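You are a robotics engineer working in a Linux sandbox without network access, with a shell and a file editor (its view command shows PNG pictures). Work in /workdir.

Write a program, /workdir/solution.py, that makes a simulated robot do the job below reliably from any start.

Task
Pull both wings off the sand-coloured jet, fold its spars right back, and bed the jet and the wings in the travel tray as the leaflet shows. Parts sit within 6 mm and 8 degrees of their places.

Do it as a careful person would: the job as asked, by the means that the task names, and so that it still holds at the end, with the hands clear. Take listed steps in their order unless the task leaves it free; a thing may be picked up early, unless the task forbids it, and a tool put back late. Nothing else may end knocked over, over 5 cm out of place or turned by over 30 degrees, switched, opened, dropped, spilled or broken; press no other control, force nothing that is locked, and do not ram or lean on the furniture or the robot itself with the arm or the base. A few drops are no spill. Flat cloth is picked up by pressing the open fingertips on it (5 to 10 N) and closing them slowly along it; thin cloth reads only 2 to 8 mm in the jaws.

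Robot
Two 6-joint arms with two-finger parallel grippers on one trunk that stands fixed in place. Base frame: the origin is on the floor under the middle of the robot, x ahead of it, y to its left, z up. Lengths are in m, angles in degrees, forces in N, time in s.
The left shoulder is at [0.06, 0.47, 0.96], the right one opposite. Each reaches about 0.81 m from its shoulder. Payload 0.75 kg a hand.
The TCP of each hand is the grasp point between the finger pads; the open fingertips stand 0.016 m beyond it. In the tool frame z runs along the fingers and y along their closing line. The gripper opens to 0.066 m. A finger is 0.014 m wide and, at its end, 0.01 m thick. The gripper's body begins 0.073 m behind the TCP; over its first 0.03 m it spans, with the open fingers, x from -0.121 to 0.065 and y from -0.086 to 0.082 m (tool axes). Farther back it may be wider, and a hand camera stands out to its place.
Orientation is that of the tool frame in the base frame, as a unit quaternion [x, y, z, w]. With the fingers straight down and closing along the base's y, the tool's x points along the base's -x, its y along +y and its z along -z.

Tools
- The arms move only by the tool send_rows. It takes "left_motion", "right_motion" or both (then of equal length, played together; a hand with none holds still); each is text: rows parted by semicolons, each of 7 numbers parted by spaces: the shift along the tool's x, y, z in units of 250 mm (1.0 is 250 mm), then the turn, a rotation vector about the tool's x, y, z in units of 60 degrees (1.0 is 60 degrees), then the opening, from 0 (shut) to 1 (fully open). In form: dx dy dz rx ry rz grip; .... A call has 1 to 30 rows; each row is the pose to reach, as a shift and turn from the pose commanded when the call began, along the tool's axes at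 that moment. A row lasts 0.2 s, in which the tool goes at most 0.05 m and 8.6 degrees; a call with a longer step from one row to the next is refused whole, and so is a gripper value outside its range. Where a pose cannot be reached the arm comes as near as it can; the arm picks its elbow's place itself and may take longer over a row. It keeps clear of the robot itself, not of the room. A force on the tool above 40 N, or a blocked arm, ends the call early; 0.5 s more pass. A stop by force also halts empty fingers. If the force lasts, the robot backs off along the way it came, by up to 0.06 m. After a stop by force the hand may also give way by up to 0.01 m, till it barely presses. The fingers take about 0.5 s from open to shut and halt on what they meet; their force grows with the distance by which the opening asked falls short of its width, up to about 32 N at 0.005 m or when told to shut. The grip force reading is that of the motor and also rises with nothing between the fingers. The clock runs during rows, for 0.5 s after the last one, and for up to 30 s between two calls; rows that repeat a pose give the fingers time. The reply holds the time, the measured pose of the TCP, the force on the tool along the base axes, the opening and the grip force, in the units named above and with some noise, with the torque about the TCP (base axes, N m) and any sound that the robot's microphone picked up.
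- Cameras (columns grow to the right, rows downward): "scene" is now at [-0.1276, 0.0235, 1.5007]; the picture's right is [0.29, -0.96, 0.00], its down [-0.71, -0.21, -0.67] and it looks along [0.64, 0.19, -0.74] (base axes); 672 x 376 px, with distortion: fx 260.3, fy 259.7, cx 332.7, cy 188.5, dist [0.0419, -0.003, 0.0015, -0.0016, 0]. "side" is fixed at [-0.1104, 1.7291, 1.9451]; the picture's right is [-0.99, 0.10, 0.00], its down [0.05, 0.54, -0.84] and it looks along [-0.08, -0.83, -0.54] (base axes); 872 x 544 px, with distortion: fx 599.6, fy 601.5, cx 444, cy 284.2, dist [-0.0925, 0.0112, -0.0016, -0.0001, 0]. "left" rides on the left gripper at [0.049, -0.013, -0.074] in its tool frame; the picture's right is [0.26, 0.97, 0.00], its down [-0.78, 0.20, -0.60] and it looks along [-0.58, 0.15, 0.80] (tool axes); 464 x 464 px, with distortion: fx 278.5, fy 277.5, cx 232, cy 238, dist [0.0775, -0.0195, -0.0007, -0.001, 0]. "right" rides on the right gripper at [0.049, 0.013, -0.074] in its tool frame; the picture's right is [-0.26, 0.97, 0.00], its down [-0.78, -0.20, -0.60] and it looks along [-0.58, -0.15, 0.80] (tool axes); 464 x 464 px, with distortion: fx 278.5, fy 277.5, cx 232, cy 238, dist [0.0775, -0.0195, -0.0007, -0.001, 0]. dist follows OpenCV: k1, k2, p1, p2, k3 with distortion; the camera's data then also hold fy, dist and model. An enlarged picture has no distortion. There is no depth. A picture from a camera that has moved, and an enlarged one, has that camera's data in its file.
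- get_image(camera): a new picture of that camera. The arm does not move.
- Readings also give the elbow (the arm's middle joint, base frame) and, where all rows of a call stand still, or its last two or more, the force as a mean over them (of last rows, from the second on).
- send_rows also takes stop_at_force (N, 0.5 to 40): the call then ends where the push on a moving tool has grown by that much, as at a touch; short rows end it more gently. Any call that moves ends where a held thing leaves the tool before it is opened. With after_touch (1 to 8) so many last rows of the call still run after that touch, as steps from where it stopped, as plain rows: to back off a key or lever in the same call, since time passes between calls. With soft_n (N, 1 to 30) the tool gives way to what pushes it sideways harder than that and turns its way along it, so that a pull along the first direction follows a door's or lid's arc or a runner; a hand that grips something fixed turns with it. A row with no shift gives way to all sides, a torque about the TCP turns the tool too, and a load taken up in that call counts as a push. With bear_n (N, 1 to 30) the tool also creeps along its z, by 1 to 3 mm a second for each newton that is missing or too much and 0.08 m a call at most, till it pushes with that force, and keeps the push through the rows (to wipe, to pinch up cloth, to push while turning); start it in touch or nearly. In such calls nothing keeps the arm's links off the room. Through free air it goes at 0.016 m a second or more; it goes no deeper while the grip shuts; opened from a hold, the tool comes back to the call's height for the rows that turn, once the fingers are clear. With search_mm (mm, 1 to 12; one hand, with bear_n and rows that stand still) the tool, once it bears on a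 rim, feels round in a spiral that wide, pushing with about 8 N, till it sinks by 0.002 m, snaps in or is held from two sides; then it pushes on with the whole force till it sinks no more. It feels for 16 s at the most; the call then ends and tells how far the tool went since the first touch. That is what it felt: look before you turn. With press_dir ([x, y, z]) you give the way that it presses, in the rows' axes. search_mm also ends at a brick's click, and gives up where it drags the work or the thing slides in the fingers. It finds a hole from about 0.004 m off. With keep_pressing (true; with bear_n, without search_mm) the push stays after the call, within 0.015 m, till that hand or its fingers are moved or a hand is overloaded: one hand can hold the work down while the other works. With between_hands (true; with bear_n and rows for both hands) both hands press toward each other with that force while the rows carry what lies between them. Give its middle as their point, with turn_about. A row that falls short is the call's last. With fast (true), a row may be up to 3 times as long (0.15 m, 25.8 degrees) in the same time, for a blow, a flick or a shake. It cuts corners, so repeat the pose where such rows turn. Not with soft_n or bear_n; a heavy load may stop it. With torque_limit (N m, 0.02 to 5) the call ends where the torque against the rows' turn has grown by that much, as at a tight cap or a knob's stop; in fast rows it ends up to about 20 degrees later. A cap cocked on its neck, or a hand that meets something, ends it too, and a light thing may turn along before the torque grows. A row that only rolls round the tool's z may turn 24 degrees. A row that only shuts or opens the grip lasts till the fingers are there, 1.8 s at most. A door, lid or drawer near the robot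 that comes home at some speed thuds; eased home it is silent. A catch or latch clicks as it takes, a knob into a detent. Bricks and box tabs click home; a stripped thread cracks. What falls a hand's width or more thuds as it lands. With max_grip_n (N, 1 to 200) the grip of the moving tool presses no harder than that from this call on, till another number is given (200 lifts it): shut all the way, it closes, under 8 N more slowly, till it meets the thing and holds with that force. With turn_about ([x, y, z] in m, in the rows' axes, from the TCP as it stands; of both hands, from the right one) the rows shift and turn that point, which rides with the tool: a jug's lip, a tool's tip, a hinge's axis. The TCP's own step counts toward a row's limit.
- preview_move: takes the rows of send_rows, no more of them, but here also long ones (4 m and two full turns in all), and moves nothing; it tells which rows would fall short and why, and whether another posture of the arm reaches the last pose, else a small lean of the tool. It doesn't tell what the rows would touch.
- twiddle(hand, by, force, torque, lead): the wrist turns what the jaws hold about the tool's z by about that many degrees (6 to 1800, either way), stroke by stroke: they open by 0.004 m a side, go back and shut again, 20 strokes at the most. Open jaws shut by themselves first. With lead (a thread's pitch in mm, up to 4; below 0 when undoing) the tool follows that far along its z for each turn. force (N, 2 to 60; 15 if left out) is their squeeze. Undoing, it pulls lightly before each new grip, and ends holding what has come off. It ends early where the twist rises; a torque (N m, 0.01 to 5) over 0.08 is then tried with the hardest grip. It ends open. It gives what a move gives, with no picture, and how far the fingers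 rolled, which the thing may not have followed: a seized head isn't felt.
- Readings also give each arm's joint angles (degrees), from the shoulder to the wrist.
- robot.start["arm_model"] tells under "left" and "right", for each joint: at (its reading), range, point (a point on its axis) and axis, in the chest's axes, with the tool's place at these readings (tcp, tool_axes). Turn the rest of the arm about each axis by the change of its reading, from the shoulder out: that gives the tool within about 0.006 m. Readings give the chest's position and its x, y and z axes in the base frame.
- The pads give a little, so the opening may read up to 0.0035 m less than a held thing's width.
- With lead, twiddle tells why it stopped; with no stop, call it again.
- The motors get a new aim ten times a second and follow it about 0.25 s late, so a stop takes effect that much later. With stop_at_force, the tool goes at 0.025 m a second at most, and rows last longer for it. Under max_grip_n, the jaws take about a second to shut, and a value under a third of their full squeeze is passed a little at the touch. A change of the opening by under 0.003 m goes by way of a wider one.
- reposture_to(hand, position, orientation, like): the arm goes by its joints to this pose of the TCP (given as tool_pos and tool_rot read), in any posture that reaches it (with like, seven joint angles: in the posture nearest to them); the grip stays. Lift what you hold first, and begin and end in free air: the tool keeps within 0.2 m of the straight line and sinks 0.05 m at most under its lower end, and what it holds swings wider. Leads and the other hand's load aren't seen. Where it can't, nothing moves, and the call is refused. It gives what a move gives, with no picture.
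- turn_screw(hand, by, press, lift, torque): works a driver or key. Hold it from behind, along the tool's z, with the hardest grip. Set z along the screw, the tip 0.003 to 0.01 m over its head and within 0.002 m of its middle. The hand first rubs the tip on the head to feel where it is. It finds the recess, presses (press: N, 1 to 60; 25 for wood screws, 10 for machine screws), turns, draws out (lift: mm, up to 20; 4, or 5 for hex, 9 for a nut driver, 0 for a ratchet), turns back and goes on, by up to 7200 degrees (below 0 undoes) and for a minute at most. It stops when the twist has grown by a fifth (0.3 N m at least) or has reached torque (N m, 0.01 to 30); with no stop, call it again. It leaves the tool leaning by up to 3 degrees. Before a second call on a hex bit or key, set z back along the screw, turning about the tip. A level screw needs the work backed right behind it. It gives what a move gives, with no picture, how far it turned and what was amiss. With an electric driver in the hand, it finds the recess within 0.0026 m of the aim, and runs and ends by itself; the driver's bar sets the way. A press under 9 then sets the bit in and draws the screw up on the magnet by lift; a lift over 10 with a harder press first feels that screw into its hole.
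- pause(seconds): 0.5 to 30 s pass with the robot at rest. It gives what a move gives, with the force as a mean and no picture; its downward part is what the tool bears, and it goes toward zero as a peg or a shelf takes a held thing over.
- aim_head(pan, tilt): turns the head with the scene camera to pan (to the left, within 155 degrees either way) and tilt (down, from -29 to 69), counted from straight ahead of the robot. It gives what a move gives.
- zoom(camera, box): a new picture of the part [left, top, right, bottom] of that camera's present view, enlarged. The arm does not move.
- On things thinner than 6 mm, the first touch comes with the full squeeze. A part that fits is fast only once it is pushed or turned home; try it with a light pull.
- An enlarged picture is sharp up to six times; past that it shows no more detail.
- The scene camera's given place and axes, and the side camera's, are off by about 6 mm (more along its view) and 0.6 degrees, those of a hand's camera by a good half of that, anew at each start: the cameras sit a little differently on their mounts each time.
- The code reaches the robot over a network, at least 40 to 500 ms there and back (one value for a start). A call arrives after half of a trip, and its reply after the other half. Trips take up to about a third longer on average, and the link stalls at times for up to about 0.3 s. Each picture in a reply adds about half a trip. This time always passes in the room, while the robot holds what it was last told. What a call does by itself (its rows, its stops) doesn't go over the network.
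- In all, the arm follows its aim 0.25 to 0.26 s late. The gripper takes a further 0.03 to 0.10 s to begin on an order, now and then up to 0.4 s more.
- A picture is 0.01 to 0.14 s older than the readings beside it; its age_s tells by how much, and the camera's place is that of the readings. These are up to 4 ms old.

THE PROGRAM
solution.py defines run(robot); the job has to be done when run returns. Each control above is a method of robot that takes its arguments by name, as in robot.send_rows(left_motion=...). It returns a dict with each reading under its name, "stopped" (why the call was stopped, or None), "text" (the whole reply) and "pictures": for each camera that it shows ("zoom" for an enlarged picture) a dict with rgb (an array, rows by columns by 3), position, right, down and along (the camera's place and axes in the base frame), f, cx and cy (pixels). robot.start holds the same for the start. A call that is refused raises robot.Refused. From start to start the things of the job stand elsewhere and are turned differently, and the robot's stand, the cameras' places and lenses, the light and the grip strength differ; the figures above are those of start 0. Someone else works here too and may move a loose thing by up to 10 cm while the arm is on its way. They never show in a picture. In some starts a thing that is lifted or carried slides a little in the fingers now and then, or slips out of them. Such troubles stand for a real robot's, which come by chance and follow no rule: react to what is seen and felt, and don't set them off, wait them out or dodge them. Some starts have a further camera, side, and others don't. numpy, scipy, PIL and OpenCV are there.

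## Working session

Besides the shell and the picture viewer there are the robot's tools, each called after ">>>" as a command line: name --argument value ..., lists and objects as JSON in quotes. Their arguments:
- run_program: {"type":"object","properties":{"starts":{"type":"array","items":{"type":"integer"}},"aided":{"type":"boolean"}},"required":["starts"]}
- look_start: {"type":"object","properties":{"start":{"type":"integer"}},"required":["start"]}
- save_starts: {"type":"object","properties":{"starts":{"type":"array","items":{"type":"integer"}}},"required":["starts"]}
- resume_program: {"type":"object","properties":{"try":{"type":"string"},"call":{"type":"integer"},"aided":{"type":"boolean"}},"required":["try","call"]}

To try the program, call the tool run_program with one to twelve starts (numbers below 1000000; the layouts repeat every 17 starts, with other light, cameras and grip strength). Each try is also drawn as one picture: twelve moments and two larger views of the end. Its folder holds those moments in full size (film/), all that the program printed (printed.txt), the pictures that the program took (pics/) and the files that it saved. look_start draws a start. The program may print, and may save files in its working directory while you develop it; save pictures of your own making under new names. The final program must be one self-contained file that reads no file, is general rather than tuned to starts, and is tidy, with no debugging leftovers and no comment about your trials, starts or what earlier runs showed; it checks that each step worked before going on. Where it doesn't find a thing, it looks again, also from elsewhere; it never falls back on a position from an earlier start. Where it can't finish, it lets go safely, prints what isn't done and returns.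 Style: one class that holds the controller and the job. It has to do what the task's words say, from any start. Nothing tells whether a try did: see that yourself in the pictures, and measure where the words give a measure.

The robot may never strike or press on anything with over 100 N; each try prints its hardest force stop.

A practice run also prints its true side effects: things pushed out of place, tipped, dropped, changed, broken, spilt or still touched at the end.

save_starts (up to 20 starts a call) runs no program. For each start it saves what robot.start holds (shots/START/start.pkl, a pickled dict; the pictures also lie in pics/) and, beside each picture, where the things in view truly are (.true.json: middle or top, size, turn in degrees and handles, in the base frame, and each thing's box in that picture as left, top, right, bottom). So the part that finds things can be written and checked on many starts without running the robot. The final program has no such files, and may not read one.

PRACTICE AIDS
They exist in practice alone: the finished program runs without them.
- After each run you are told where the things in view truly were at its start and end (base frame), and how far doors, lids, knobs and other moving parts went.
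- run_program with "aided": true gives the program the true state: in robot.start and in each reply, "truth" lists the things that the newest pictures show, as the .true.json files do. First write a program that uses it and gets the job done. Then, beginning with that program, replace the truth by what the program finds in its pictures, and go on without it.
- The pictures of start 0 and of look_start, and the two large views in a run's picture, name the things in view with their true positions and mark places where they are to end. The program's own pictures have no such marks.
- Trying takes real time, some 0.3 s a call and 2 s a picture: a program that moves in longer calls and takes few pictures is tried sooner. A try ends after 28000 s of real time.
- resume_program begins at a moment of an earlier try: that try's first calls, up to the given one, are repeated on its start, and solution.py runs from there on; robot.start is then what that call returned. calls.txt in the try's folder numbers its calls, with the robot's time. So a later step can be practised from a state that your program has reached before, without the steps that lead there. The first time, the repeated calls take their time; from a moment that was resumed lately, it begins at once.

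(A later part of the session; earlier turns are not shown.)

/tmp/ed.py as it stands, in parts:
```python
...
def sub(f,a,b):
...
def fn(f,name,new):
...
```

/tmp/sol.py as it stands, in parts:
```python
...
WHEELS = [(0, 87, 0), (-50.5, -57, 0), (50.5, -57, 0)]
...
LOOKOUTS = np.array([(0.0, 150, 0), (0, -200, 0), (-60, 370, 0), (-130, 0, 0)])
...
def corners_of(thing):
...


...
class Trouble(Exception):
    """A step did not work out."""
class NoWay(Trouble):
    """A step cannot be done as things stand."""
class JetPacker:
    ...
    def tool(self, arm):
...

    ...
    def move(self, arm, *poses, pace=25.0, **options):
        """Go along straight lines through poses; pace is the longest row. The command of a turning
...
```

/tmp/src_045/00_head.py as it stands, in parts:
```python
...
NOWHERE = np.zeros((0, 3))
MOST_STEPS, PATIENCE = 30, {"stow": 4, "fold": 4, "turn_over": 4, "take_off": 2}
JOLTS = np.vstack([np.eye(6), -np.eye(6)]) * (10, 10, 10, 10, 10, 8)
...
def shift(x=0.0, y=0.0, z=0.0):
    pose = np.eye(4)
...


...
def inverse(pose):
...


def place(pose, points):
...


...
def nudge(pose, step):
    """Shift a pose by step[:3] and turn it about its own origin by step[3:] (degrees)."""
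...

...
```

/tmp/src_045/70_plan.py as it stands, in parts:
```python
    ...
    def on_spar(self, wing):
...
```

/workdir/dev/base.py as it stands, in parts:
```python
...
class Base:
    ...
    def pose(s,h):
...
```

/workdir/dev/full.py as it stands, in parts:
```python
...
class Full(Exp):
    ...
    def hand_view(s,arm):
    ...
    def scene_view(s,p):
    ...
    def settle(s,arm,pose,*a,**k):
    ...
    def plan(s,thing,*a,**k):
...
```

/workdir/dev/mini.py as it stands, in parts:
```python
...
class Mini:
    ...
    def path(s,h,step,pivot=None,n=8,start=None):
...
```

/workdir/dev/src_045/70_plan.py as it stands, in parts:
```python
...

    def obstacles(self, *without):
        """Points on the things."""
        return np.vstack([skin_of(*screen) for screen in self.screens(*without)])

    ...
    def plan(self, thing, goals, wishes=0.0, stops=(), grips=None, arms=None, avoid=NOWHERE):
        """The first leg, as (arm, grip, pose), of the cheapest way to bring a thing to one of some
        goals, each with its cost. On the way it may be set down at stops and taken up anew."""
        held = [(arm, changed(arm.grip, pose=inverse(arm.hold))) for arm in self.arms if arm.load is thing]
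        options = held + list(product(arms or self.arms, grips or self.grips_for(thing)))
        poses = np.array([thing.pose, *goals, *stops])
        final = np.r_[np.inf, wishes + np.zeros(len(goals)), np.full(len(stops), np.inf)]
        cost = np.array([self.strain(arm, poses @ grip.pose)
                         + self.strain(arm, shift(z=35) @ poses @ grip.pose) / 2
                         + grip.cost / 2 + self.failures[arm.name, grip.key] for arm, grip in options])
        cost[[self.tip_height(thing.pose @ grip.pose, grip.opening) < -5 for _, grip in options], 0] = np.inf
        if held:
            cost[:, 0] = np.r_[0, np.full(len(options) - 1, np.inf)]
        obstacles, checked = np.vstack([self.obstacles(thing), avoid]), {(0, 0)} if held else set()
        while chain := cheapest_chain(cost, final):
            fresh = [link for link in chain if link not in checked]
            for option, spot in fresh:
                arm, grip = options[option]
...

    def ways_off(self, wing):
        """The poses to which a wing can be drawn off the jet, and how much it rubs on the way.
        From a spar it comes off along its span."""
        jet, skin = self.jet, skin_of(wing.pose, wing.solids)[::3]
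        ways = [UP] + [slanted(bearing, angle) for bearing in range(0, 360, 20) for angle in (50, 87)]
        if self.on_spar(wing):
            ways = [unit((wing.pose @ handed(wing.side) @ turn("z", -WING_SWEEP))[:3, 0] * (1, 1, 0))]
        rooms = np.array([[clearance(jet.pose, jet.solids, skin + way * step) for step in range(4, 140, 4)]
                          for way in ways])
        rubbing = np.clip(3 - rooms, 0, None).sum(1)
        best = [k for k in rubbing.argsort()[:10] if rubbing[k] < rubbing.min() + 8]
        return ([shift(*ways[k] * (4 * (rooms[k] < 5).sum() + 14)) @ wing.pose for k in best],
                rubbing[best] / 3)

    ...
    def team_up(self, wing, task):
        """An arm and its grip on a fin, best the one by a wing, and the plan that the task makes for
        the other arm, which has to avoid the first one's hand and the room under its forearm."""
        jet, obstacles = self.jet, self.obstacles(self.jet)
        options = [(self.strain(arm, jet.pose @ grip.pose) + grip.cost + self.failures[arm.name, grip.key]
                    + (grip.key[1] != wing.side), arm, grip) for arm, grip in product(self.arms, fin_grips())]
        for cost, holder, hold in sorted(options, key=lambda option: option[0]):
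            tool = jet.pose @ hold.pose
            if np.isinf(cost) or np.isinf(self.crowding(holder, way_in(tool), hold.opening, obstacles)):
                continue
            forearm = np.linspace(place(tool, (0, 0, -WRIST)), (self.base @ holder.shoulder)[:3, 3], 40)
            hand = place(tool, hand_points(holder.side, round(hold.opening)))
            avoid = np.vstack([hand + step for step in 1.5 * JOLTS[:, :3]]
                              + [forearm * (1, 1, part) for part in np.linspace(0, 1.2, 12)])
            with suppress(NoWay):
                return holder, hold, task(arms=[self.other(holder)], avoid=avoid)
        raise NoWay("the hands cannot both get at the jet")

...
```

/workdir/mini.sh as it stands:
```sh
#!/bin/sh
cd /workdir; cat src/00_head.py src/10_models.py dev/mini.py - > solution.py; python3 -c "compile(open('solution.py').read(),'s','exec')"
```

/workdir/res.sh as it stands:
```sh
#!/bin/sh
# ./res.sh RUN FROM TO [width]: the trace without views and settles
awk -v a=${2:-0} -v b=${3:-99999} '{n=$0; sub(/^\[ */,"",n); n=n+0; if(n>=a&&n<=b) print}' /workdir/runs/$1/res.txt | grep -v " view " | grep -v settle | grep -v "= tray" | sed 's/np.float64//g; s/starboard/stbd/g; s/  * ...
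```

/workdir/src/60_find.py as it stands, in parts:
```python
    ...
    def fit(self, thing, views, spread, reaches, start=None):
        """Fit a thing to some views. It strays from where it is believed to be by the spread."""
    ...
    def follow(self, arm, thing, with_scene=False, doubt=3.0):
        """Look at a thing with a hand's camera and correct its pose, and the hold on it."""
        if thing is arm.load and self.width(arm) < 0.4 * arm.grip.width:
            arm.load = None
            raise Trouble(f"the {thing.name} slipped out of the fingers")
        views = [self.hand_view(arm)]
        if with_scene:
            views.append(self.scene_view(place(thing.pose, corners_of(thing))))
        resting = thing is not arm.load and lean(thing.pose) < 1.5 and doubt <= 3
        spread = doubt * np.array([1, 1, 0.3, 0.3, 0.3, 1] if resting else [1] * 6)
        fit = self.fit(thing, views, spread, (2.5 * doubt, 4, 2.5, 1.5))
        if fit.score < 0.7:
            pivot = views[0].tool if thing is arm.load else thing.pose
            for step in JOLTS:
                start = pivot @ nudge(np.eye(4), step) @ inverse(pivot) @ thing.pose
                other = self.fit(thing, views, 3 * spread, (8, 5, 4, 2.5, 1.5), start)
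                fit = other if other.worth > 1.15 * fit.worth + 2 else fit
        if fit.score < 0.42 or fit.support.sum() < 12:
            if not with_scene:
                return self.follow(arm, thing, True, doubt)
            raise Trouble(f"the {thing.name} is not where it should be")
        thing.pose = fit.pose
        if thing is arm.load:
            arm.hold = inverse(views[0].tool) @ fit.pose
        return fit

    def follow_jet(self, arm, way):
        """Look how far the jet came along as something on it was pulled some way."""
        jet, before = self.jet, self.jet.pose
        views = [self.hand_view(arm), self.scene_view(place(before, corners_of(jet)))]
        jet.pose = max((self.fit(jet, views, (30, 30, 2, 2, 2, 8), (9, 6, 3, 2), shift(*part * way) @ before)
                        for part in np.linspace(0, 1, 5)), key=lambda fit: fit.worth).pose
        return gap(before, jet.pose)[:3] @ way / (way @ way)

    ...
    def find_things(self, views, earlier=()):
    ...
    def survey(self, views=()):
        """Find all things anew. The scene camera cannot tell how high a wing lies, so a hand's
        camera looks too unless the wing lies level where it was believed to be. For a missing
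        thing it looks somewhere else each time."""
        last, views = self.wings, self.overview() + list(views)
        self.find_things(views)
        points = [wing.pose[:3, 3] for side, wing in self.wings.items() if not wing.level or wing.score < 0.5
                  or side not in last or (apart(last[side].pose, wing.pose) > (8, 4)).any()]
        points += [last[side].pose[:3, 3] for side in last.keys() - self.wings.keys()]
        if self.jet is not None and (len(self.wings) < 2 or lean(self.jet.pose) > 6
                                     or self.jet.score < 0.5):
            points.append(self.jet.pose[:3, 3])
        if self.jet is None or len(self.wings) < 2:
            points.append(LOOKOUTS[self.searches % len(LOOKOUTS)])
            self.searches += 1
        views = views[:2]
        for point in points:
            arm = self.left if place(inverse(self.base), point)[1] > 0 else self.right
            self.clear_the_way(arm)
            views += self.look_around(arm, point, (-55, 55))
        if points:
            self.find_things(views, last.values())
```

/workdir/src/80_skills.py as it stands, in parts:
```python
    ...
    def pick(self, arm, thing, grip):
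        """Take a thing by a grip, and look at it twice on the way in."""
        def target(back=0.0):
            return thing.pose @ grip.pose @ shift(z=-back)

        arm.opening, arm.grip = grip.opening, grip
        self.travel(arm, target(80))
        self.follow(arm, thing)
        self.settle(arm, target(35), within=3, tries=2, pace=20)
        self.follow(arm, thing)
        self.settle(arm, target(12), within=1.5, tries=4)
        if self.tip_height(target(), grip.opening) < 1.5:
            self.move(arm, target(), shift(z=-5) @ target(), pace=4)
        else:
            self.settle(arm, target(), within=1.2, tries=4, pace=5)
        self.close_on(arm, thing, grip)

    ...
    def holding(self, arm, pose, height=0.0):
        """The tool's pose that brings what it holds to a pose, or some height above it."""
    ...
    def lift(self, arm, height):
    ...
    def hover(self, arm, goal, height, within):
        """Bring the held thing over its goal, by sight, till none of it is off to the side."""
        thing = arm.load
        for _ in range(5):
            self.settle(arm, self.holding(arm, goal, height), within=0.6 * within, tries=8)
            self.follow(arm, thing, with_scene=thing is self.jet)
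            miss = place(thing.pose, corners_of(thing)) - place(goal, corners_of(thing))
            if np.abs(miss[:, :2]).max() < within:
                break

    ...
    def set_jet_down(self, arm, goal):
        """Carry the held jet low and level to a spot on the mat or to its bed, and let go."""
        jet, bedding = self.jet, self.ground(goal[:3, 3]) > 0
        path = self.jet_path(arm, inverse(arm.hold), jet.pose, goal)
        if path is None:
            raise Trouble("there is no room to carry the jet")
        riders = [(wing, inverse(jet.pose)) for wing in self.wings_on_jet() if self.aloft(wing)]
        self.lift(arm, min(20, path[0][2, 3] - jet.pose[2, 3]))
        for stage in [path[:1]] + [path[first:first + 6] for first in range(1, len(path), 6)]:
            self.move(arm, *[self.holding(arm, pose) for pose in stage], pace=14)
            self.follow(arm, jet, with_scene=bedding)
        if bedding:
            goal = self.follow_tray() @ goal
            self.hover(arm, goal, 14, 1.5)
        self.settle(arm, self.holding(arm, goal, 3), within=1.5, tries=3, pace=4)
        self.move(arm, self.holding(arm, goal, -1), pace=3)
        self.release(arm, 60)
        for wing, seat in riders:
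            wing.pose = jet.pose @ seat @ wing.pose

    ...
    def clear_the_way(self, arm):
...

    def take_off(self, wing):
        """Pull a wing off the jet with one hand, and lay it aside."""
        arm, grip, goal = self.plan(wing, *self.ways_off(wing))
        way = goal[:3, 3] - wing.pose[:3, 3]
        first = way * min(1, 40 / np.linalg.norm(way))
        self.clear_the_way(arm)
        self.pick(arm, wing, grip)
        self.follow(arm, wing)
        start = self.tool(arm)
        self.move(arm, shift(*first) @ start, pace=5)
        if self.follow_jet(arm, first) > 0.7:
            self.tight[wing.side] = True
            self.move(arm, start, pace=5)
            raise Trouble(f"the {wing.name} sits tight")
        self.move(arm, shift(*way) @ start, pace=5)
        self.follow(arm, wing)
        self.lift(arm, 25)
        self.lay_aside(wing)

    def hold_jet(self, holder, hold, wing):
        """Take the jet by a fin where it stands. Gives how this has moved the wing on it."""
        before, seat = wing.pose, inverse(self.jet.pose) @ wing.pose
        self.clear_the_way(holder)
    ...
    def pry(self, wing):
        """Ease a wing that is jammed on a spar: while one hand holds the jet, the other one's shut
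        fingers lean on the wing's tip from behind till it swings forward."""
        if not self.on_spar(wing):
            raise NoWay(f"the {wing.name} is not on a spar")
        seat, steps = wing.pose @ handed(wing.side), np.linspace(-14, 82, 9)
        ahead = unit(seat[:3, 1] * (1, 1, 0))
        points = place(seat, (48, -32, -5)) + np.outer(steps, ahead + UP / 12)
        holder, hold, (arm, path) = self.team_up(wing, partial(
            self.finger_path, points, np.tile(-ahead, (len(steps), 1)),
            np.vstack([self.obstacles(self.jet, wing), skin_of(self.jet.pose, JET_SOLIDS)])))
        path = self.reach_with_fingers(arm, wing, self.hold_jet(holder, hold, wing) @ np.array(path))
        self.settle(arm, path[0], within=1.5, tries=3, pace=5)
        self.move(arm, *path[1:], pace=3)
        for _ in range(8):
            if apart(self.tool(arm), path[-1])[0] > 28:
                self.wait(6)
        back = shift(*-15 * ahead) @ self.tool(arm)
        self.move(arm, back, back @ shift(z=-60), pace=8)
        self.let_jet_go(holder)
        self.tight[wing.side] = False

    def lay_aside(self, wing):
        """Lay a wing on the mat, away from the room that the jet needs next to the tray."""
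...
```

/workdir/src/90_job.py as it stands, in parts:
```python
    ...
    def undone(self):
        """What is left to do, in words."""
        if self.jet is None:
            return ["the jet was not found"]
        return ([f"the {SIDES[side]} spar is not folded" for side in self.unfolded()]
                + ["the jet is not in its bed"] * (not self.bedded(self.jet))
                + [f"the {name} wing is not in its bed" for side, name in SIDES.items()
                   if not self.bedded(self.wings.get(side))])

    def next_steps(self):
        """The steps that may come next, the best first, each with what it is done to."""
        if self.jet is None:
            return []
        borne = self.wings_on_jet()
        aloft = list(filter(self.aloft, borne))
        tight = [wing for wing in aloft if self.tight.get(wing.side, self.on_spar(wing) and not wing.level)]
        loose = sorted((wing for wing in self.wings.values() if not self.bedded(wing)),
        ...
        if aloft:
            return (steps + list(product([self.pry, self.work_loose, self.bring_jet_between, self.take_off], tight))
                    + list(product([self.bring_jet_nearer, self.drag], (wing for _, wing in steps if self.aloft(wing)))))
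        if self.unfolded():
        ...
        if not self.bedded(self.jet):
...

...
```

```bash
cd /workdir/dev; python3 - <<'E'
from ed import *
fn('60_find.py','follow_jet','''
    def follow_jet(self, arm, seat):
        """Look at the jet while the held wing is pulled from its seat on it. The jet may have slid
        along, or swung about a wheel. Gives the share of the wing's way that the seat went too."""
        jet, before = self.jet, self.jet.pose
        views = [self.hand_view(arm), self.scene_view(place(before, corners_of(jet)))]
        way = arm.load.pose[:3, 3] - place(before, seat)
        starts = [shift(*part * way) @ before for part in np.linspace(0, 1, 5)]
        for wheel, part in product(place(before, WHEELS), (0.5, 1)):
            lever = (place(before, seat) - wheel) * (1, 1, 0)
            swing = np.degrees(np.cross(lever, part * way) / max(lever @ lever, 60.0 ** 2))
            starts.append(nudge(shift(*wheel), np.r_[0, 0, 0, swing]) @ shift(*-wheel) @ before)
        jet.pose = max((self.fit(jet, views, (30, 30, 5, 4, 4, 10), (9, 6, 3, 2), start) for start in starts),
                       key=lambda fit: fit.worth).pose
        return (place(jet.pose, seat) - place(before, seat)) @ way / (way @ way)
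''')
fn('80_skills.py','take_off','''
    def take_off(self, wing):
        """Pull a wing off the jet with one hand, bit by bit, and lay it aside."""
        arm, grip, goal = self.plan(wing, *self.ways_off(wing))
        jet, clear = self.jet, place(inverse(self.jet.pose), goal[:3, 3])
        self.clear_the_way(arm)
        self.pick(arm, wing, grip)
        self.follow(arm, wing)
        for most in (40, 60, 60, 60):
            start, way = self.tool(arm), place(jet.pose, clear) - wing.pose[:3, 3]
            if np.linalg.norm(way) < 9:
                break
            seat = place(inverse(jet.pose), wing.pose[:3, 3])
            self.move(arm, shift(*way * min(1, most / np.linalg.norm(way))) @ start, pace=5)
            if self.follow_jet(arm, seat) > 0.7:
                self.tight[wing.side] = True
                self.move(arm, start, pace=5)
                raise Trouble(f"the {wing.name} sits tight")
            self.follow(arm, wing)
        self.lift(arm, 25)
        self.lay_aside(wing)
''')
sub('80_skills.py','''        if not self.on_spar(wing):
            raise NoWay(f"the {wing.name} is not on a spar")
''','')
sub('70_plan.py','''    def ways_off(self, wing):''','''    def jammed(self, wing):
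        return self.on_spar(wing) and not wing.level

    def ways_off(self, wing):''')
sub('90_job.py','self.tight.get(wing.side, self.on_spar(wing) and not wing.level)','self.tight.get(wing.side, self.jammed(wing))')
sub('90_job.py','''            return (steps + list(product([self.pry, self.work_loose, self.bring_jet_between, self.take_off], tight))
''','''            return (steps + [(self.pry if self.jammed(wing) else self.work_loose, wing) for wing in tight]
                    + list(product([self.bring_jet_between, self.take_off], tight))
''')
sub('00_head.py','"take_off": 2}','"pry": 3, "work_loose": 2, "take_off": 2}')
sub('90_job.py','''        if self.jet is None:
            return []
        borne''','''        if self.jet is None or 0 < self.searches < 3:
            return []
        borne''')
sub('60_find.py','''            points.append(LOOKOUTS[self.searches % len(LOOKOUTS)])
            self.searches += 1
''','''            points.append(LOOKOUTS[self.searches % len(LOOKOUTS)])
''')
sub('60_find.py','''            self.find_things(views, last.values())''','''            self.find_things(views, last.values())
        self.searches = self.searches + 1 if self.jet is None or len(self.wings) < 2 else 0''')
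sub('70_plan.py','''        for cost, holder, hold in sorted(options, key=lambda option: option[0]):
            tool''','''        for margin, (cost, holder, hold) in product((32, 15), sorted(options, key=lambda option: option[0])):
            tool''')
sub('70_plan.py','for step in 1.5 * JOLTS[:, :3]]','for step in margin / 10 * JOLTS[:, :3]]')
sub('70_plan.py','''    def obstacles(self, *without):''','''    def overhang(self, arm, poses):
        """What it costs an arm to bear the jet's weight far out from its shoulder."""
        reach = np.linalg.norm(poses[:, :2, 3] - (self.base @ arm.shoulder)[:2, 3], axis=1)
        return np.clip((reach - 640) / 20, 0, None) ** 2

    def obstacles(self, *without):''')
sub('70_plan.py','''                         + grip.cost / 2 + self.failures''','''                         + self.overhang(arm, poses @ grip.pose) * (thing is self.jet)
                         + grip.cost / 2 + self.failures''')
sub('80_skills.py','''        for stage in [path[:1]] + [path[first:first + 6] for first in range(1, len(path), 6)]:
            self.move(arm, *[self.holding(arm, pose) for pose in stage], pace=14)
            self.follow(arm, jet, with_scene=bedding)
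''','''        if self.settle(arm, self.holding(arm, path[0]), within=4, tries=3) > 12:
            raise Trouble("the arm does not lift the jet")
        for first in range(1, len(path), 6):
            self.follow(arm, jet)
            self.move(arm, *[self.holding(arm, pose) for pose in path[first:first + 6]], pace=11)
        self.follow(arm, jet)
''')
sub('80_skills.py','self.follow(arm, thing, with_scene=thing is self.jet)','self.follow(arm, thing)')
sub('60_find.py','''        views = [self.hand_view(arm)]
        if with_scene:''','''        views, with_scene = [self.hand_view(arm)], with_scene or thing is arm.load is self.jet
        if with_scene:''')
E
grep -n "follow_jet" -A1 full.py; cat t36.py; cat /tmp/r1.txt /tmp/r2.txt | grep -v MISSING
```

```text
35:    def follow_jet(s,*a):
36:        r=super().follow_jet(*a); s.w(f'jet came along {r:.2f}',s.cmp(s.jet)); return r
37-    def settle(s,arm,pose,*a,**k):
from lib import *
from truth import truth
np.set_printoptions(precision=0)
def world(s):
    st=pickle.load(open(f'/workdir/shots/{s}/start.pkl','rb'))
    p=JetPacker(Record(start=st,get_image=lambda camera: st)); T=truth(s); B=np.array(T['travel board']['centre'])*1e3+[0,0,3]
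    p.base=shift(*-B); p.tray=new_tray(TRAY_ON_MAT)
    j=T['sand-coloured jet']; p.jet=new_jet(shift(*(np.array(j['centre'])*1e3-B)[:2])@turn('z',j['yaw']+90),p.spars)
    for side,n in SIDES.items():
        w=T.get(f'sand-coloured {n} wing')
        if w: p.wings[side]=new_wing(side,shift(*(np.array(w['centre'])*1e3-B))@turn('z',w['yaw']+90)@turn('x',180*(w['tilt']>90)))
    F=pickle.load(open('found9.pkl','rb')).get(s%17)
    if F:
        if s%17==13: p.jet.pose=F['jet']
        for side,w in p.wings.items():
            if s%17==7 and side==1: continue
            t=T[f'sand-coloured {SIDES[side]} wing']
            if 1<t['tilt']<90: w.pose=frame(F['wings'][side][:3,:3],w.pose[:3,3]-(0,0,0.4))
            elif w.pose[2,3]<4: w.pose[2,3]=2.5
        if s%17==7: p.wings[1].pose=frame(F['wings'][1][:3,:3],p.wings[1].pose[:3,3]) if s!=7 else shift(111,123,2.5)@turn('z',-61)@turn('x',180)
    for w in p.wings.values(): w.level=lean(w.pose)<1
    return p
def show(arm,grip,goal): return f'{arm.name[0]}{grip.key[1:]}->{goal[:3,3]}{heading(goal):.0f}'+(f' t{lean(goal):.0f}' if lean(goal)>1 else '')
def deliver(p,thing,goals,wishes=0.,stops=()):
    t=time.time(); arm,grip,goal=p.plan(thing,goals,wishes,stops); print('    ',thing.name,show(arm,grip,goal),'%.1fs'%(time.time()-t))
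    if thing is p.jet:
        for w in p.wings_on_jet(): w.pose=goal@inverse(thing.pose)@w.pose
    thing.pose=goal if p.ground(goal[:3,3])<=0 else p.beds(thing)[0][0]; arm.load=None
def take_off(p,wing):
    arm,grip,g=p.plan(wing,*p.ways_off(wing)); way=g[:3,3]-wing.pose[:3,3]
    print('     off',wing.name,way,show(arm,grip,g)); wing.pose=shift(z=25)@g; arm.load,arm.grip,arm.hold=wing,grip,inverse(grip.pose); p.lay_aside(wing)
def work_loose(p,wing):
    t=time.time(); holder,hold,(arm,grip,g)=p.team_up(wing,partial(p.plan,wing,*p.ways_off(wing)))
    print('     loose %.1fs'%(time.time()-t),wing.name,g[:3,3]-wing.pose[:3,3],show(arm,grip,g),holder.name,hold.key)
    if STUCK and p.on_spar(wing) and not getattr(wing,'pried',0): raise NoWay('stuck')
    wing.pose=shift(z=25)@g; arm.load,arm.grip,arm.hold=wing,grip,inverse(grip.pose); p.lay_aside(wing)
def hold_jet(p,holder,hold,wing): print('     hold',holder.name,hold.key); wing.pried=1; return np.eye(4)
STUCK=1
def reach(p,arm,thing,path):
    print('     fingers',thing.name,arm.name,'lean %.0f'%lean(path[0]),path[-1][:3,3]-path[0][:3,3])
    if thing is not p.jet and not p.aloft(thing): thing.pose=shift(*(path[-1][:3,3]-path[0][:3,3]))@thing.pose
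    return path
def fold(p,side):
    _fold(p,side); p.spars[side]=48; p.jet.solids=new_jet(p.jet.pose,p.spars).solids
_fold=JetPacker.fold
def turn_over(p,wing):
    grips=wing_grips(wing.side, -1, WING_ON_MAT, [22])
    giver, grip, _ = p.plan(wing, [shift(z=30) @ wing.pose], grips=grips); taker=p.right if giver is p.left else p.left
    giver.load,giver.grip,giver.hold=wing,grip,inverse(grip.pose); p.reply=dict(p.reply,left_width=grip.width/1e3)
    t=time.time(); pose,g=p.meeting(giver,taker); print('     flip %.1fs'%(time.time()-t),grip.key,g.key,pose[:3,3],'leans',[round(lean(pose@x.pose)) for x in (grip,g)],p.joints_for(giver,pose@grip.pose),p.joints_for(taker,pose@g.pose)); giver.load=None; wing.pose=pose
    taker.load,taker.grip,taker.hold=wing,g,inverse(g.pose); p.stow(wing)
if __name__=='__main__':
  JetPacker.deliver=deliver; JetPacker.take_off=take_off; JetPacker.fold=fold; JetPacker.turn_over=turn_over; JetPacker.work_loose=work_loose
  JetPacker.reach_with_fingers=reach; JetPacker.move=JetPacker.settle=JetPacker.wait=JetPacker.let_jet_go=lambda *a,**k:0; JetPacker.hold_jet=hold_jet
  for s in map(int,sys.argv[1:]):
    p=world(s); p.tight={-1} if s%17==15 else set(); print(s,-p.base[:2,3])
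    for k in range(12):
        if not p.undone(): break
        for st,x in p.next_steps():
            try: st(x); break
            except NoWay as e: print('    NOWAY',st.__name__,e); p.left.load=p.right.load=None
        else: break
047_start49 15 surveys
047_start37 6 surveys
047_start66 80 starboard err [ -2.27 -24.38   2.87] t12/12 sc0.55 w2.79 first 24 6
047_start66 115 port err [-5.21 -0.23  5.14] t21/53 sc0.42 w3.16 first 53 6
047_start66 480 port err [ 7.76 -6.25 -0.27] t0/1 sc0.60 w7.99 first 10 6
047_start66 480 starboard err [ 7.69 -5.32  1.02] t13/13 sc0.73 w6.90 first 9 6
047_start66 545 port err [ 8.76 -7.42 -0.54] t0/0 sc0.85 w3.36 first 12 4
047_start66 545 starboard err [ 7.45 -5.73 -0.8 ] t12/11 sc0.73 w3.89 first 13 4
047_start66 588 port err [ 8.74 -7.16 -0.56] t0/0 sc0.85 w3.08 first 11 2
047_start66 588 starboard err [10.36 -6.87 -1.06] t0/0 sc0.87 w2.96 first 12 2
047_start66 16 surveys
047_start83 328 port err [-148.68 -262.2    77.89] t55/0 sc0.31 w0.96 first -1 6
047_start83 354 port err [-0.38  0.75  5.17] t4/0 sc0.86 w0.70 first 29 6
047_start83 20 surveys
045_start34 74 port err [ 0.16 -0.17 -0.58] t0/0 sc0.70 w0.26 first -1 6
045_start34 134 port err [ 0.24  0.24 -0.15] t0/0 sc0.85 w1.16 first -1 6
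045_start34 134 starboard err [-0.36  0.26  0.73] t5/5 sc0.63 w2.88 first 57 6
045_start34 185 starboard err [ 4.69 -0.79 43.91] t8/19 sc0.39 w0.90 first 36 6
045_start34 236 starboard err [-3.4  -0.77  4.55] t18/19 sc0.75 w0.93 first 4 4
045_start34 13 surveys
045_start24 8 surveys
043_start12 9 surveys
045_start39 37 starboard err [1.35 1.17 0.12] t7/7 sc0.88 w7.02 first 36 4
045_start39 12 surveys
045_start19 10 surveys
045_start18 13 surveys
047_start38 10 surveys
047_start46 9 surveys
045_start32 77 starboard err [ 0.06 -4.35  0.55] t14/12 sc0.55 w3.78 first 69 6
045_start32 537 starboard err [ 3.45 -2.77 -0.91] t0/0 sc0.89 w3.09 first 5 2
045_start32 14 surveys
043_start7 13 surveys
045_start27 12 surveys
045_start30 9 surveys
045_start23 8 surveys
045_start28 37 starboard err [0.33 0.14 1.68] t3/3 sc0.83 w3.38 first 66 4
045_start28 11 surveys
045_start25 8 surveys
045_start43 11 surveys
047_start51 37 starboard err [0.31 0.96 1.55] t3/3 sc0.72 w3.59 first 68 4
047_start51 69 starboard err [0.13 0.43 0.82] t3/3 sc0.67 w6.45 first 30 8
047_start51 128 starboard err [16.38 -0.36 42.98] t5/20 sc0.36 w1.16 first 70 8
047_start51 14 surveys
047_start68 118 starboard err [0.06 0.42 0.45] t2/3 sc0.64 w3.75 first 60 8
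047_start68 181 starboard err [0.34 0.61 0.96] t3/3 sc0.62 w2.80 first 65 6
047_start68 228 starboard err [0.92 1.64 0.22] t4/5 sc0.59 w2.60 first 67 4
047_start68 259 port err [-0.05  0.25 -0.51] t0/0 sc0.78 w1.82 first -1 8
047_start68 259 starboard err [0.15 0.87 0.6 ] t3/3 sc0.59 w3.24 first 63 8
047_start68 307 starboard err [0.37 0.2  0.59] t3/3 sc0.65 w2.77 first 27 6
047_start68 345 starboard err [0.19 0.76 1.01] t3/3 sc0.62 w2.68 first 63 6
047_start68 392 starboard err [ 0.19  1.61 -2.32] t3/8 sc0.51 w1.99 first 61 4
047_start68 429 starboard err [0.31 1.14 0.3 ] t4/4 sc0.57 w2.40 first 62 4
047_start68 486 starboard err [0.36 0.93 0.51] t3/4 sc0.60 w2.44 first 62 4
047_start68 534 starboard err [0.42 0.97 0.69] t3/3 sc0.58 w2.45 first 60 4
047_start68 572 starboard err [-1.68  2.02  1.49] t6/3 sc0.60 w2.22 first 54 4
047_start68 590 starboard err [-1.14  0.97  1.44] t5/3 sc0.56 w2.20 first 55 4
047_start68 618 starboard err [-3.81  2.03 -2.67] t3/5 sc0.50 w1.47 first 50 4
047_start68 648 starboard err [0.1  4.97 2.09] t4/4 sc0.55 w2.17 first 56 4
047_start68 681 starboard err [0.22 1.4  2.12] t4/4 sc0.51 w1.82 first 54 4
047_start68 28 surveys
047_start50 11 surveys
047_start41 10 surveys
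```

```bash
cd /workdir; ./res.sh 047_start51 128 158 200 | grep "=" | head; ./res.sh 045_start34 185 215 200 | grep "=" | head -4;  ./res.sh 047_start66 420 610 200 | grep "= \(tray\|jet\)\|STOPPED\|HALT"; grep -n "side eff\|pushed" -A3 runs/047_start66/printed.txt | head; cat dev/t46.py
```

```text
[157 497s] = jet [-56. 270.8 1.5] h-28.4 t0.2 | err [-16.9 -38. 1.5] dh31.6 tt0
[157 497s] = spars {-1: (0.0), 1: (17.0)} [0.1, 28.9] ['the port spar is not folded', 'the stbd spar is not folded', 'the jet is not in its bed', 'the port wing is not in its bed', 'the stbd wing is n
[208 584s] = jet [-60.2 285.8 0.4] h-35.9 t0.1 | err [-13.2 -22.2 0.4] dh23.1 tt0
[208 584s] = port wing [-98. 160.8 3. ] h-8.2 t0.3 | err [0. -0.2 -0. ] dh-0.2 tt0 level1 sc0.79 w2.14
[208 584s] = stbd wing [-72. 463.8 -7.4] h177.7 t180.0 | err [-63. 254.8 -13.4] dh-140.3 tt19 level1 sc0.45 w0.56
[208 584s] = spars {-1: (0.5), 1: (17.5)} [0.5, 23.6] ['the port spar is not folded', 'the stbd spar is not folded', 'the jet is not in its bed', 'the port wing is not in its bed', 'the stbd wing is n
[422 1403s] = jet [-20. -215.9 6.6] h-0.2 t0.0 | err [-1. -2. 0.6] dh-0.2 tt0
[466 1542s] = jet [-19.9 -216. 6.6] h-0.2 t0.0 | err [-0.9 -2. 0.6] dh-0.2 tt0
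[498 1668s] = jet [-13.9 -221.5 6.6] h-0.8 t0.0 | err [8.1 -7.6 0.6] dh0.2 tt0
[557 1801s] = jet [-13.7 -221.4 6.7] h-0.9 t0.0 | err [8.2 -7.4 0.7] dh0.1 tt0
[592 1887s] = jet [-13. -221.3 6.7] h-1.0 t0.0 | err [8. -7.3 0.7] dh-0.0 tt0
from lib import *
run,n0,n1=sys.argv[1],int(sys.argv[2]),int(sys.argv[3])
L=load_log(run); idx=[i for i,e in enumerate(L) if n0<=e['n']<=n1]; print(idx,[L[i]['tag'] for i in idx])
p=mkpacker(L[idx[0]]); views=[mkview(L[i]) for i in idx]
for w in p.wings.values(): print('last',w.name,w.pose[:3,3],heading(w.pose),true_of(L[idx[0]],w.name))
orig=p.weigh_wing
def ww(side,pose,level,views,ev):
    w=orig(side,pose,level,views,ev)
    if w.worth>0.3 or np.linalg.norm(pose[:3,3]-true_of(L[idx[0]],w.name)[0])<15: print('   ',w.name,level,pose[:3,3],'->',w.pose[:3,3],f'h{heading(w.pose):.0f} t{lean(w.pose):.0f} sc{w.score:.2f} w{w.worth:.2f} mis{p.misfit(w):.1f}')
    return w
p.weigh_wing=ww
for vs in (views[:2],views):
    print('views',len(vs)); p.find_things(vs)
    for w in p.wings.values(): print(w.name,w.pose[:3,3],heading(w.pose),w.score,w.worth)
ims=[overlay(v,[(t.edges,t.pose,c) for t,c in zip((p.jet,*p.wings.values()),((0,255,0),(255,0,0),(0,0,255)))]) for v in views]
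grid(([ims[0]]+ims[2:])[:int((sys.argv+[6])[4])],3,'/workdir/v/a.png')
```

```bash
cd /workdir; ./res.sh 047_start51 111 186 200 | cut -c1-190; ./res.sh 047_start66 466 499 200 | cut -c1-190
```

```text
[111 332s] follow 0.89 n88 step[0.9 3.5 3.3 3.7 -1.6 -0.1] jet [-40.9 260.8 3.1] h-29.5 t4.4 | err [-2.4 0.3 -1.1] dh0.5 tt4
[113 338s] follow 0.77 n69 step[0.4 0.3 1.7 -0.2 -0.5 0.1] stbd wing [20.5 176.3 46.9] h-18.4 t7.3 | err [-0.5 1.3 0.9] dh-0.4 tt7
[114 340s] jaws 0.0 -> 0.0 gf 20.2 tool [14.3 118.1 105.7] F[0.9 -1.2 -0.8]
[125 388s] RELEASE right 60
[126 389s] jaws 21.9 -> 22.0 gf 0.9 tool [-88.1 117. 65.3] F[-1.1 0.2 0.2]
[128 394s] SURVEY .
[157 497s] = jet [-56. 270.8 1.5] h-28.4 t0.2 | err [-16.9 -38. 1.5] dh31.6 tt0
[157 497s] = spars {-1: (0.0), 1: (17.0)} [0.1, 28.9] ['the port spar is not folded', 'the stbd spar is not folded', 'the jet is not in its bed', 'the port wing is not in its bed', 'the stbd
[157 497s] FOLD -1
[164 529s] follow FAILED jet [-56. 270.8 1.5] h-28.4 t0.2 | err [-16.9 -38. 1.5] dh31.6 tt0
[164 529s] follow FAILED jet [-56. 270.8 1.5] h-28.4 t0.2 | err [-16.9 -38. 1.5] dh31.6 tt0
[164 529s] !! Trouble the jet is not where it should be
[164 529s] RECOVER
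[164 529s] RELEASE left
[165 532s] jaws 72.6 -> 65.6 gf 0.2 tool [-159.3 304.6 128.1] F[0.9 0.2 -0.4]
[167 536s] SURVEY .
[186 609s] = jet [-40.1 310.1 -0.2] h-59.7 t0.2 | err [-1.2 1.1 -0.2] dh0.3 tt0
[186 609s] = port wing [-111.2 167.6 2.7] h-7.1 t0.1 | err [-0.2 0.6 -0.3] dh-0.1 tt0 level1 sc0.81 w6.91
[186 609s] = stbd wing [-4.3 204.2 6.5] h-47.7 t18.7 | err [-0.3 1.2 0.5] dh-2.7 tt20 level0 sc0.78 w5.08
[186 609s] = spars {-1: (0.0), 1: (29.0)} [0.1, 28.9] ['the port spar is not folded', 'the stbd spar is not folded', 'the jet is not in its bed', 'the port wing is not in its bed', 'the stbd
[186 609s] FOLD -1
[466 1542s] = jet [-19.9 -216. 6.6] h-0.2 t0.0 | err [-0.9 -2. 0.6] dh-0.2 tt0
[466 1542s] = stbd wing [-155.7 172.8 4.9] h-137.8 t10.1 | err [-0.7 0.8 0.9] dh1.2 tt10 level0 sc0.66 w5.98
[466 1542s] = port wing [-121.6 201.3 3.9] h-105.8 t4.4 | err [-1.6 0.3 0.9] dh0.2 tt5 level0 sc0.75 w4.60
[466 1542s] = spars {-1: (48.5), 1: (48.0)} [47.9, 48.0] ['the port wing is not in its bed', 'the stbd wing is not in its bed']
[466 1542s] STOW stbd wing
[466 1542s] !! NoWay no way was found to move the stbd wing
[466 1542s] STOW port wing
[466 1542s] plan port wing left (-1, 22, 0, -1) -> [-100. 100. 2.5] h-135 t0 2.4s
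[466 1542s] PICK left port wing (-1, 22, 0, -1)
[470 1577s] follow 0.76 n39 step[0.3 1.6 -0.3 -1.8 -0.9 0.5] port wing [-121.4 202.9 3.6] h-105.3 t5.8 | err [-1.4 1.9 0.6] dh0.7 tt5
[472 1580s] follow 0.75 n35 step[-0.4 -0.6 -0.6 1. 0.3 -0.3] port wing [-121.7 202.3 3. ] h-105.6 t5.2 | err [-1.7 1.3 0. ] dh0.4 tt5
[477 1591s] jaws 0.0 -> 0.2 gf 16.1 tool [-128.7 221.2 18.6] F[-2.1 1.1 10.7]
[477 1591s] !! Trouble the fingers missed the port wing
[477 1591s] RECOVER
[477 1591s] RELEASE left
[478 1592s] jaws 20.2 -> 19.0 gf 0.1 tool [-128. 222.2 18.5] F[-1.6 0.9 6. ]
[480 1597s] SURVEY .
[498 1668s] = jet [-13.9 -221.5 6.6] h-0.8 t0.0 | err [8.1 -7.6 0.6] dh0.2 tt0
[498 1668s] = port wing [-112.6 194.5 2.6] h-97.5 t0.2 | err [8.4 -5.5 -0.4] dh0.5 tt1 level1 sc0.64 w1.89
[498 1668s] = stbd wing [-178.3 126.6 2.5] h-152.2 t0.0 | err [6.7 -5.4 3.5] dh-0.2 tt13 level1 sc0.68 w0.97
[498 1668s] = spars {-1: (48.5), 1: (48.0)} [47.9, 48.0] ['the port wing is not in its bed', 'the stbd wing is not in its bed']
[498 1668s] STOW port wing
[498 1668s] plan port wing right (-1, 5, 25, -1) -> [-82.5 -88.5 21.4] h-91 t0 0.9s
```

```bash
cd /workdir/dev; python3 t46.py 047_start51 129 157 6 | cut -c1-170 | tail -12
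```

```text
    starboard wing False [ 12.29 212.69  49.05] -> [ 11.3  211.21  48.41] h-10 t10 sc0.12 w-1.03 mis3.3
    starboard wing False [ 12.29 202.69  59.05] -> [ 12.18 202.82  49.14] h-8 t4 sc0.34 w1.02 mis1.3
    starboard wing False [ 12.29 202.69  49.05] -> [ 12.37 202.65  49.09] h-8 t5 sc0.33 w0.99 mis1.5
    starboard wing False [ 12.29 202.69  49.05] -> [ 12.26 202.75  49.11] h-8 t4 sc0.34 w1.02 mis1.3
    starboard wing False [ 12.29 202.69  49.05] -> [ 12.36 202.65  49.05] h-8 t5 sc0.34 w1.01 mis1.4
    starboard wing False [  2.29 202.69  49.05] -> [  3.33 203.99  45.28] h-7 t6 sc0.30 w0.67 mis4.0
    starboard wing False [ 12.29 192.69  49.05] -> [ 13.39 193.04  48.2 ] h-9 t8 sc0.14 w-0.76 mis-0.6
    starboard wing False [ 12.29 202.69  39.05] -> [ 12.29 202.72  49.08] h-8 t5 sc0.34 w1.06 mis1.2
    starboard wing False [ 12.29 202.69  49.05] -> [ 12.29 202.7   49.05] h-8 t4 sc0.34 w1.02 mis1.3
    starboard wing False [ 12.29 202.69  49.05] -> [ 12.36 202.64  49.05] h-8 t5 sc0.34 w1.01 mis1.4
    starboard wing False [ 12.29 202.69  49.05] -> [ 14.34 201.81  48.74] h-13 t4 sc0.23 w0.28 mis-1.4
starboard wing [ 12.29 202.72  49.08] -8.013624845499734 0.34011489303721293 1.0556111142989686
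```

View /workdir/v/a.png

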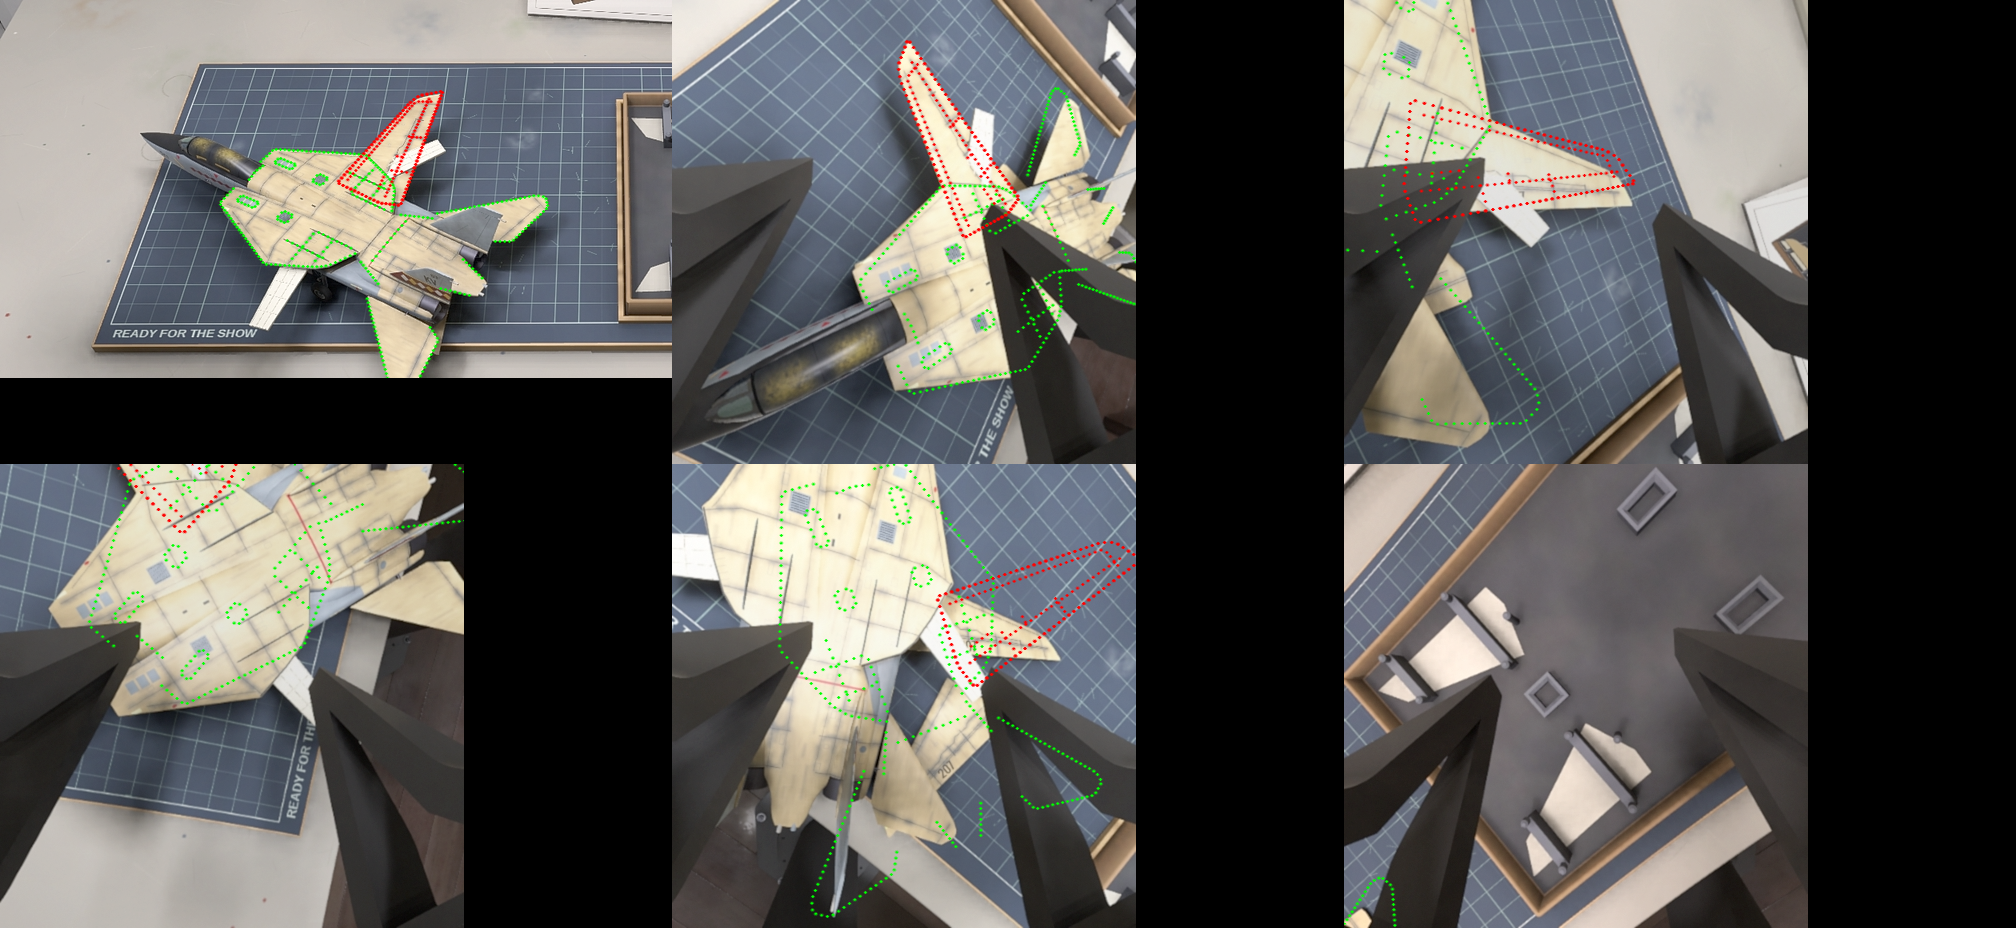

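```bash
cd /workdir; awk -F'[][ ]+' '$2>=477 && $2<=560' runs/047_start66/res.txt | grep -v "settle\|spars" | cut -c1-175 | head -60; python3 - <<'E'
import pickle,glob,numpy as np
for r in sorted(glob.glob('/workdir/runs/04[3-7]_*')):
    try: L=pickle.load(open(r+'/log.pkl','rb'))
    except Exception: continue
    B=np.array([e['truth']['travel board']['centre'] for e in L if 'travel board' in e['truth']])*1e3
    if len(B) and np.ptp(B,axis=0).max()>1.5: print(r[-12:],B[-1]-B[0],[L[i+1]['n'] for i in np.nonzero(np.abs(np.diff(B,axis=0)).max(1)>1.5)[0]])
E
```

```text
[477  1591s]     jaws 0.0 -> 0.2 gf 16.1 tool [-128.7  221.2   18.6] F[-2.1  1.1 10.7]
[477  1591s]     !! Trouble the fingers missed the port wing
[477  1591s] RECOVER
[477  1591s]   RELEASE left
[478  1592s]     jaws 20.2 -> 19.0 gf 0.1 tool [-128.   222.2   18.5] F[-1.6  0.9  6. ]
[480  1597s] SURVEY .
[488  1624s]   view 144 left UNSURE 0.10 n28 [-0.4  1.  -2.   0.3  0.1  0. ]
[491  1638s]   view 145 left UNSURE 0.09 n53 [ 0.1  0.2  0.6 -0.  -0.1  0.1]
[494  1651s]   view 146 left UNSURE 0.21 n35 [ 0.6  1.1 -1.9  0.3  0.2  0.4]
[498  1668s]   view 147 left UNSURE 0.09 n20 [ 0.1  0.3  0.   0.  -0.   0.1]
[498  1668s]     = tray [ -13.8 -220.7   -0. ] h-0.7 t0.2 | err [ 9.2 -6.7  0.5] dh0.3 tt0
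[498  1668s]     = jet [ -13.9 -221.5    6.6] h-0.8 t0.0 | err [ 8.1 -7.6  0.6] dh0.2 tt0
[498  1668s]     = port wing [-112.6  194.5    2.6] h-97.5 t0.2 | err [ 8.4 -5.5 -0.4] dh0.5 tt1 level1 sc0.64 w1.89
[498  1668s]     = starboard wing [-178.3  126.6    2.5] h-152.2 t0.0 | err [ 6.7 -5.4  3.5] dh-0.2 tt13 level1 sc0.68 w0.97
[498  1668s] STOW port wing
[498  1668s]   plan port wing right (-1, 5, 25, -1) -> [-82.5 -88.5  21.4] h-91 t0 0.9s
[501  1684s]   PICK right port wing (-1, 5, 25, -1)
[503  1690s]     view 148 right UNSURE 0.14 n36 [-0.7  1.4  1.6  0.3  0.2 -0.2]
[503  1690s]     follow 0.78 n106 step[-0.1 -1.3 -0.2 -0.1 -0.  -0.6] port wing [-112.8  193.1    2.4] h-98.1 t0.2 | err [ 8.2 -6.9 -0.6] dh-0.1 tt1
[505  1692s]     view 149 right UNSURE 0.13 n13 [ 0.   1.3  2.2  0.3 -0.2  0.1]
[505  1692s]     follow 0.78 n107 step[-0.  -0.5  0.2  0.   0.1  0.1] port wing [-112.8  192.6    2.5] h-98.0 t0.1 | err [ 8.2 -7.4 -0.5] dh-0.0 tt1
[508  1700s]     jaws 0.0 -> 42.6 gf 21.1 tool [-119.6  193.8   19.4] F[-0.4 -1.4  5.4]
[508  1700s]   LIFT right 30
[510  1703s]     view 150 right UNSURE 0.09 n4 [ 0.5 -1.1 -1.5 -0.2  0.  -0.1]
[510  1703s]     follow 0.83 n105 step[-0.3 -3.3 21.9 -0.9  0.  -0.6] port wing [-113.1  189.3   24.4] h-98.6 t1.0 | err [ 7.9 -7.7 -0.6] dh0.4 tt2
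[510  1703s]   SET_WING_DOWN right .
[512  1708s]     view 151 right UNSURE 0.19 n4 [ 0.7  0.8  1.3  0.2 -0.1 -0.1]
[512  1708s]     follow 0.67 n85 step[  28.4 -279.8   31.6   -3.1    3.2    5.8] port wing [-84.7 -90.5  56.1] h-92.7 t5.1 | err [ 7.3 -7.5  4.1] dh-1.7 tt1
[513  1708s]     HOVER right . 8.618228904960844 1.0
[522  1726s]       view 153 right UNSURE 0.45 n11 [ 0.3  1.   1.7  0.2  0.  -0.1]
[522  1726s]       follow 0.76 n99 step[  5.8   0.6 -29.6   4.1  -5.5   4.1] port wing [-78.8 -89.9  26.5] h-88.9 t2.8 | err [10.2 -8.9  0.5] dh0.1 tt5
[525  1730s]       view 154 right UNSURE 0.45 n12 [ 0.5  0.9  1.6  0.2 -0.  -0.1]
[525  1730s]       follow 0.76 n99 step[-2.6  0.2  2.8  0.   2.4 -1.7] port wing [-81.4 -89.7  29.3] h-90.6 t0.4 | err [ 9.6 -8.7  1.3] dh0.4 tt2
[528  1734s]       view 155 right UNSURE 0.47 n13 [ 0.3  1.   1.7  0.2  0.  -0.1]
[528  1734s]       follow 0.77 n101 step[ 0.1  0.1  0.2 -0.1  0.4 -0.2] port wing [-81.3 -89.6  29.5] h-90.8 t0.2 | err [ 9.7 -8.6  0.5] dh0.2 tt2
[533  1742s]       view 156 right UNSURE 0.45 n12 [ 0.3  1.   1.7  0.2  0.  -0.1]
[533  1742s]       follow 0.76 n100 step[ 0.6  0.2  0.4  0.1  0.  -0.1] port wing [-80.7 -89.4  29.9] h-90.8 t0.1 | err [ 9.3 -8.4  0.9] dh0.2 tt2
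[535  1745s]       view 157 right UNSURE 0.48 n13 [ 0.3  1.   1.7  0.2  0.  -0.1]
[535  1745s]       follow 0.76 n100 step[-0.7 -0.2 -1.3 -0.1  0.1  0.2] port wing [-81.5 -89.6  28.6] h-90.6 t0.3 | err [ 9.5 -8.6  0.6] dh0.4 tt2
[540  1756s]     RELEASE right
[541  1757s]       jaws 49.6 -> 49.8 gf 0.1 tool [-88.7 -87.6  39.8] F[0.7 0.  0. ]
[544  1762s]     view 158 right ok 0.58 n35 [-0.4  1.4  0.8  0.3  0.2 -0.2]
[545  1762s]     follow 0.70 n199 step[ 0.1  0.8 -0.6 -0.6 -1.8 -0.3] port wing [-81.8 -87.4  22.8] h-91.1 t1.8 | err [ 8.2 -7.4  0.8] dh-0.1 tt0
[545  1762s] SURVEY .
[553  1785s]   view 162 left UNSURE 0.20 n20 [ 0.9  1.  -1.7  0.3  0.1  0.5]
[557  1801s]   view 163 left UNSURE 0.24 n45 [-0.1  2.4  0.   0.4  0.   0.4]
[557  1801s]     = tray [ -13.6 -220.4   -0. ] h-0.8 t0.2 | err [ 9.4 -6.4  0.5] dh0.2 tt0
[557  1801s]     = jet [ -13.7 -221.4    6.7] h-0.9 t0.0 | err [ 8.2 -7.4  0.7] dh0.1 tt0
[557  1801s]     = port wing [-81.1 -87.5  21.4] h-90.9 t0.2 | err [ 8.9 -7.5 -0.6] dh0.1 tt0 level1 sc0.86 w3.09
[557  1801s]     = starboard wing [-210.2  128.6    2.6] h-154.7 t0.1 | err [ 7.8 -5.4  9.6] dh0.3 tt11 level1 sc0.76 w1.00
[557  1801s] STOW starboard wing
[557  1801s]   plan starboard wing right (1, -8, 0, 1) -> [ 58.7 -90.2  20.9] h89 t0 2.5s
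[560  1817s]   PICK right starboard wing (1, -8, 0, 1)
/045_start32 [ 2. -2.  0.] []
/047_start66 [ 9. -6.  0.] [484]
```

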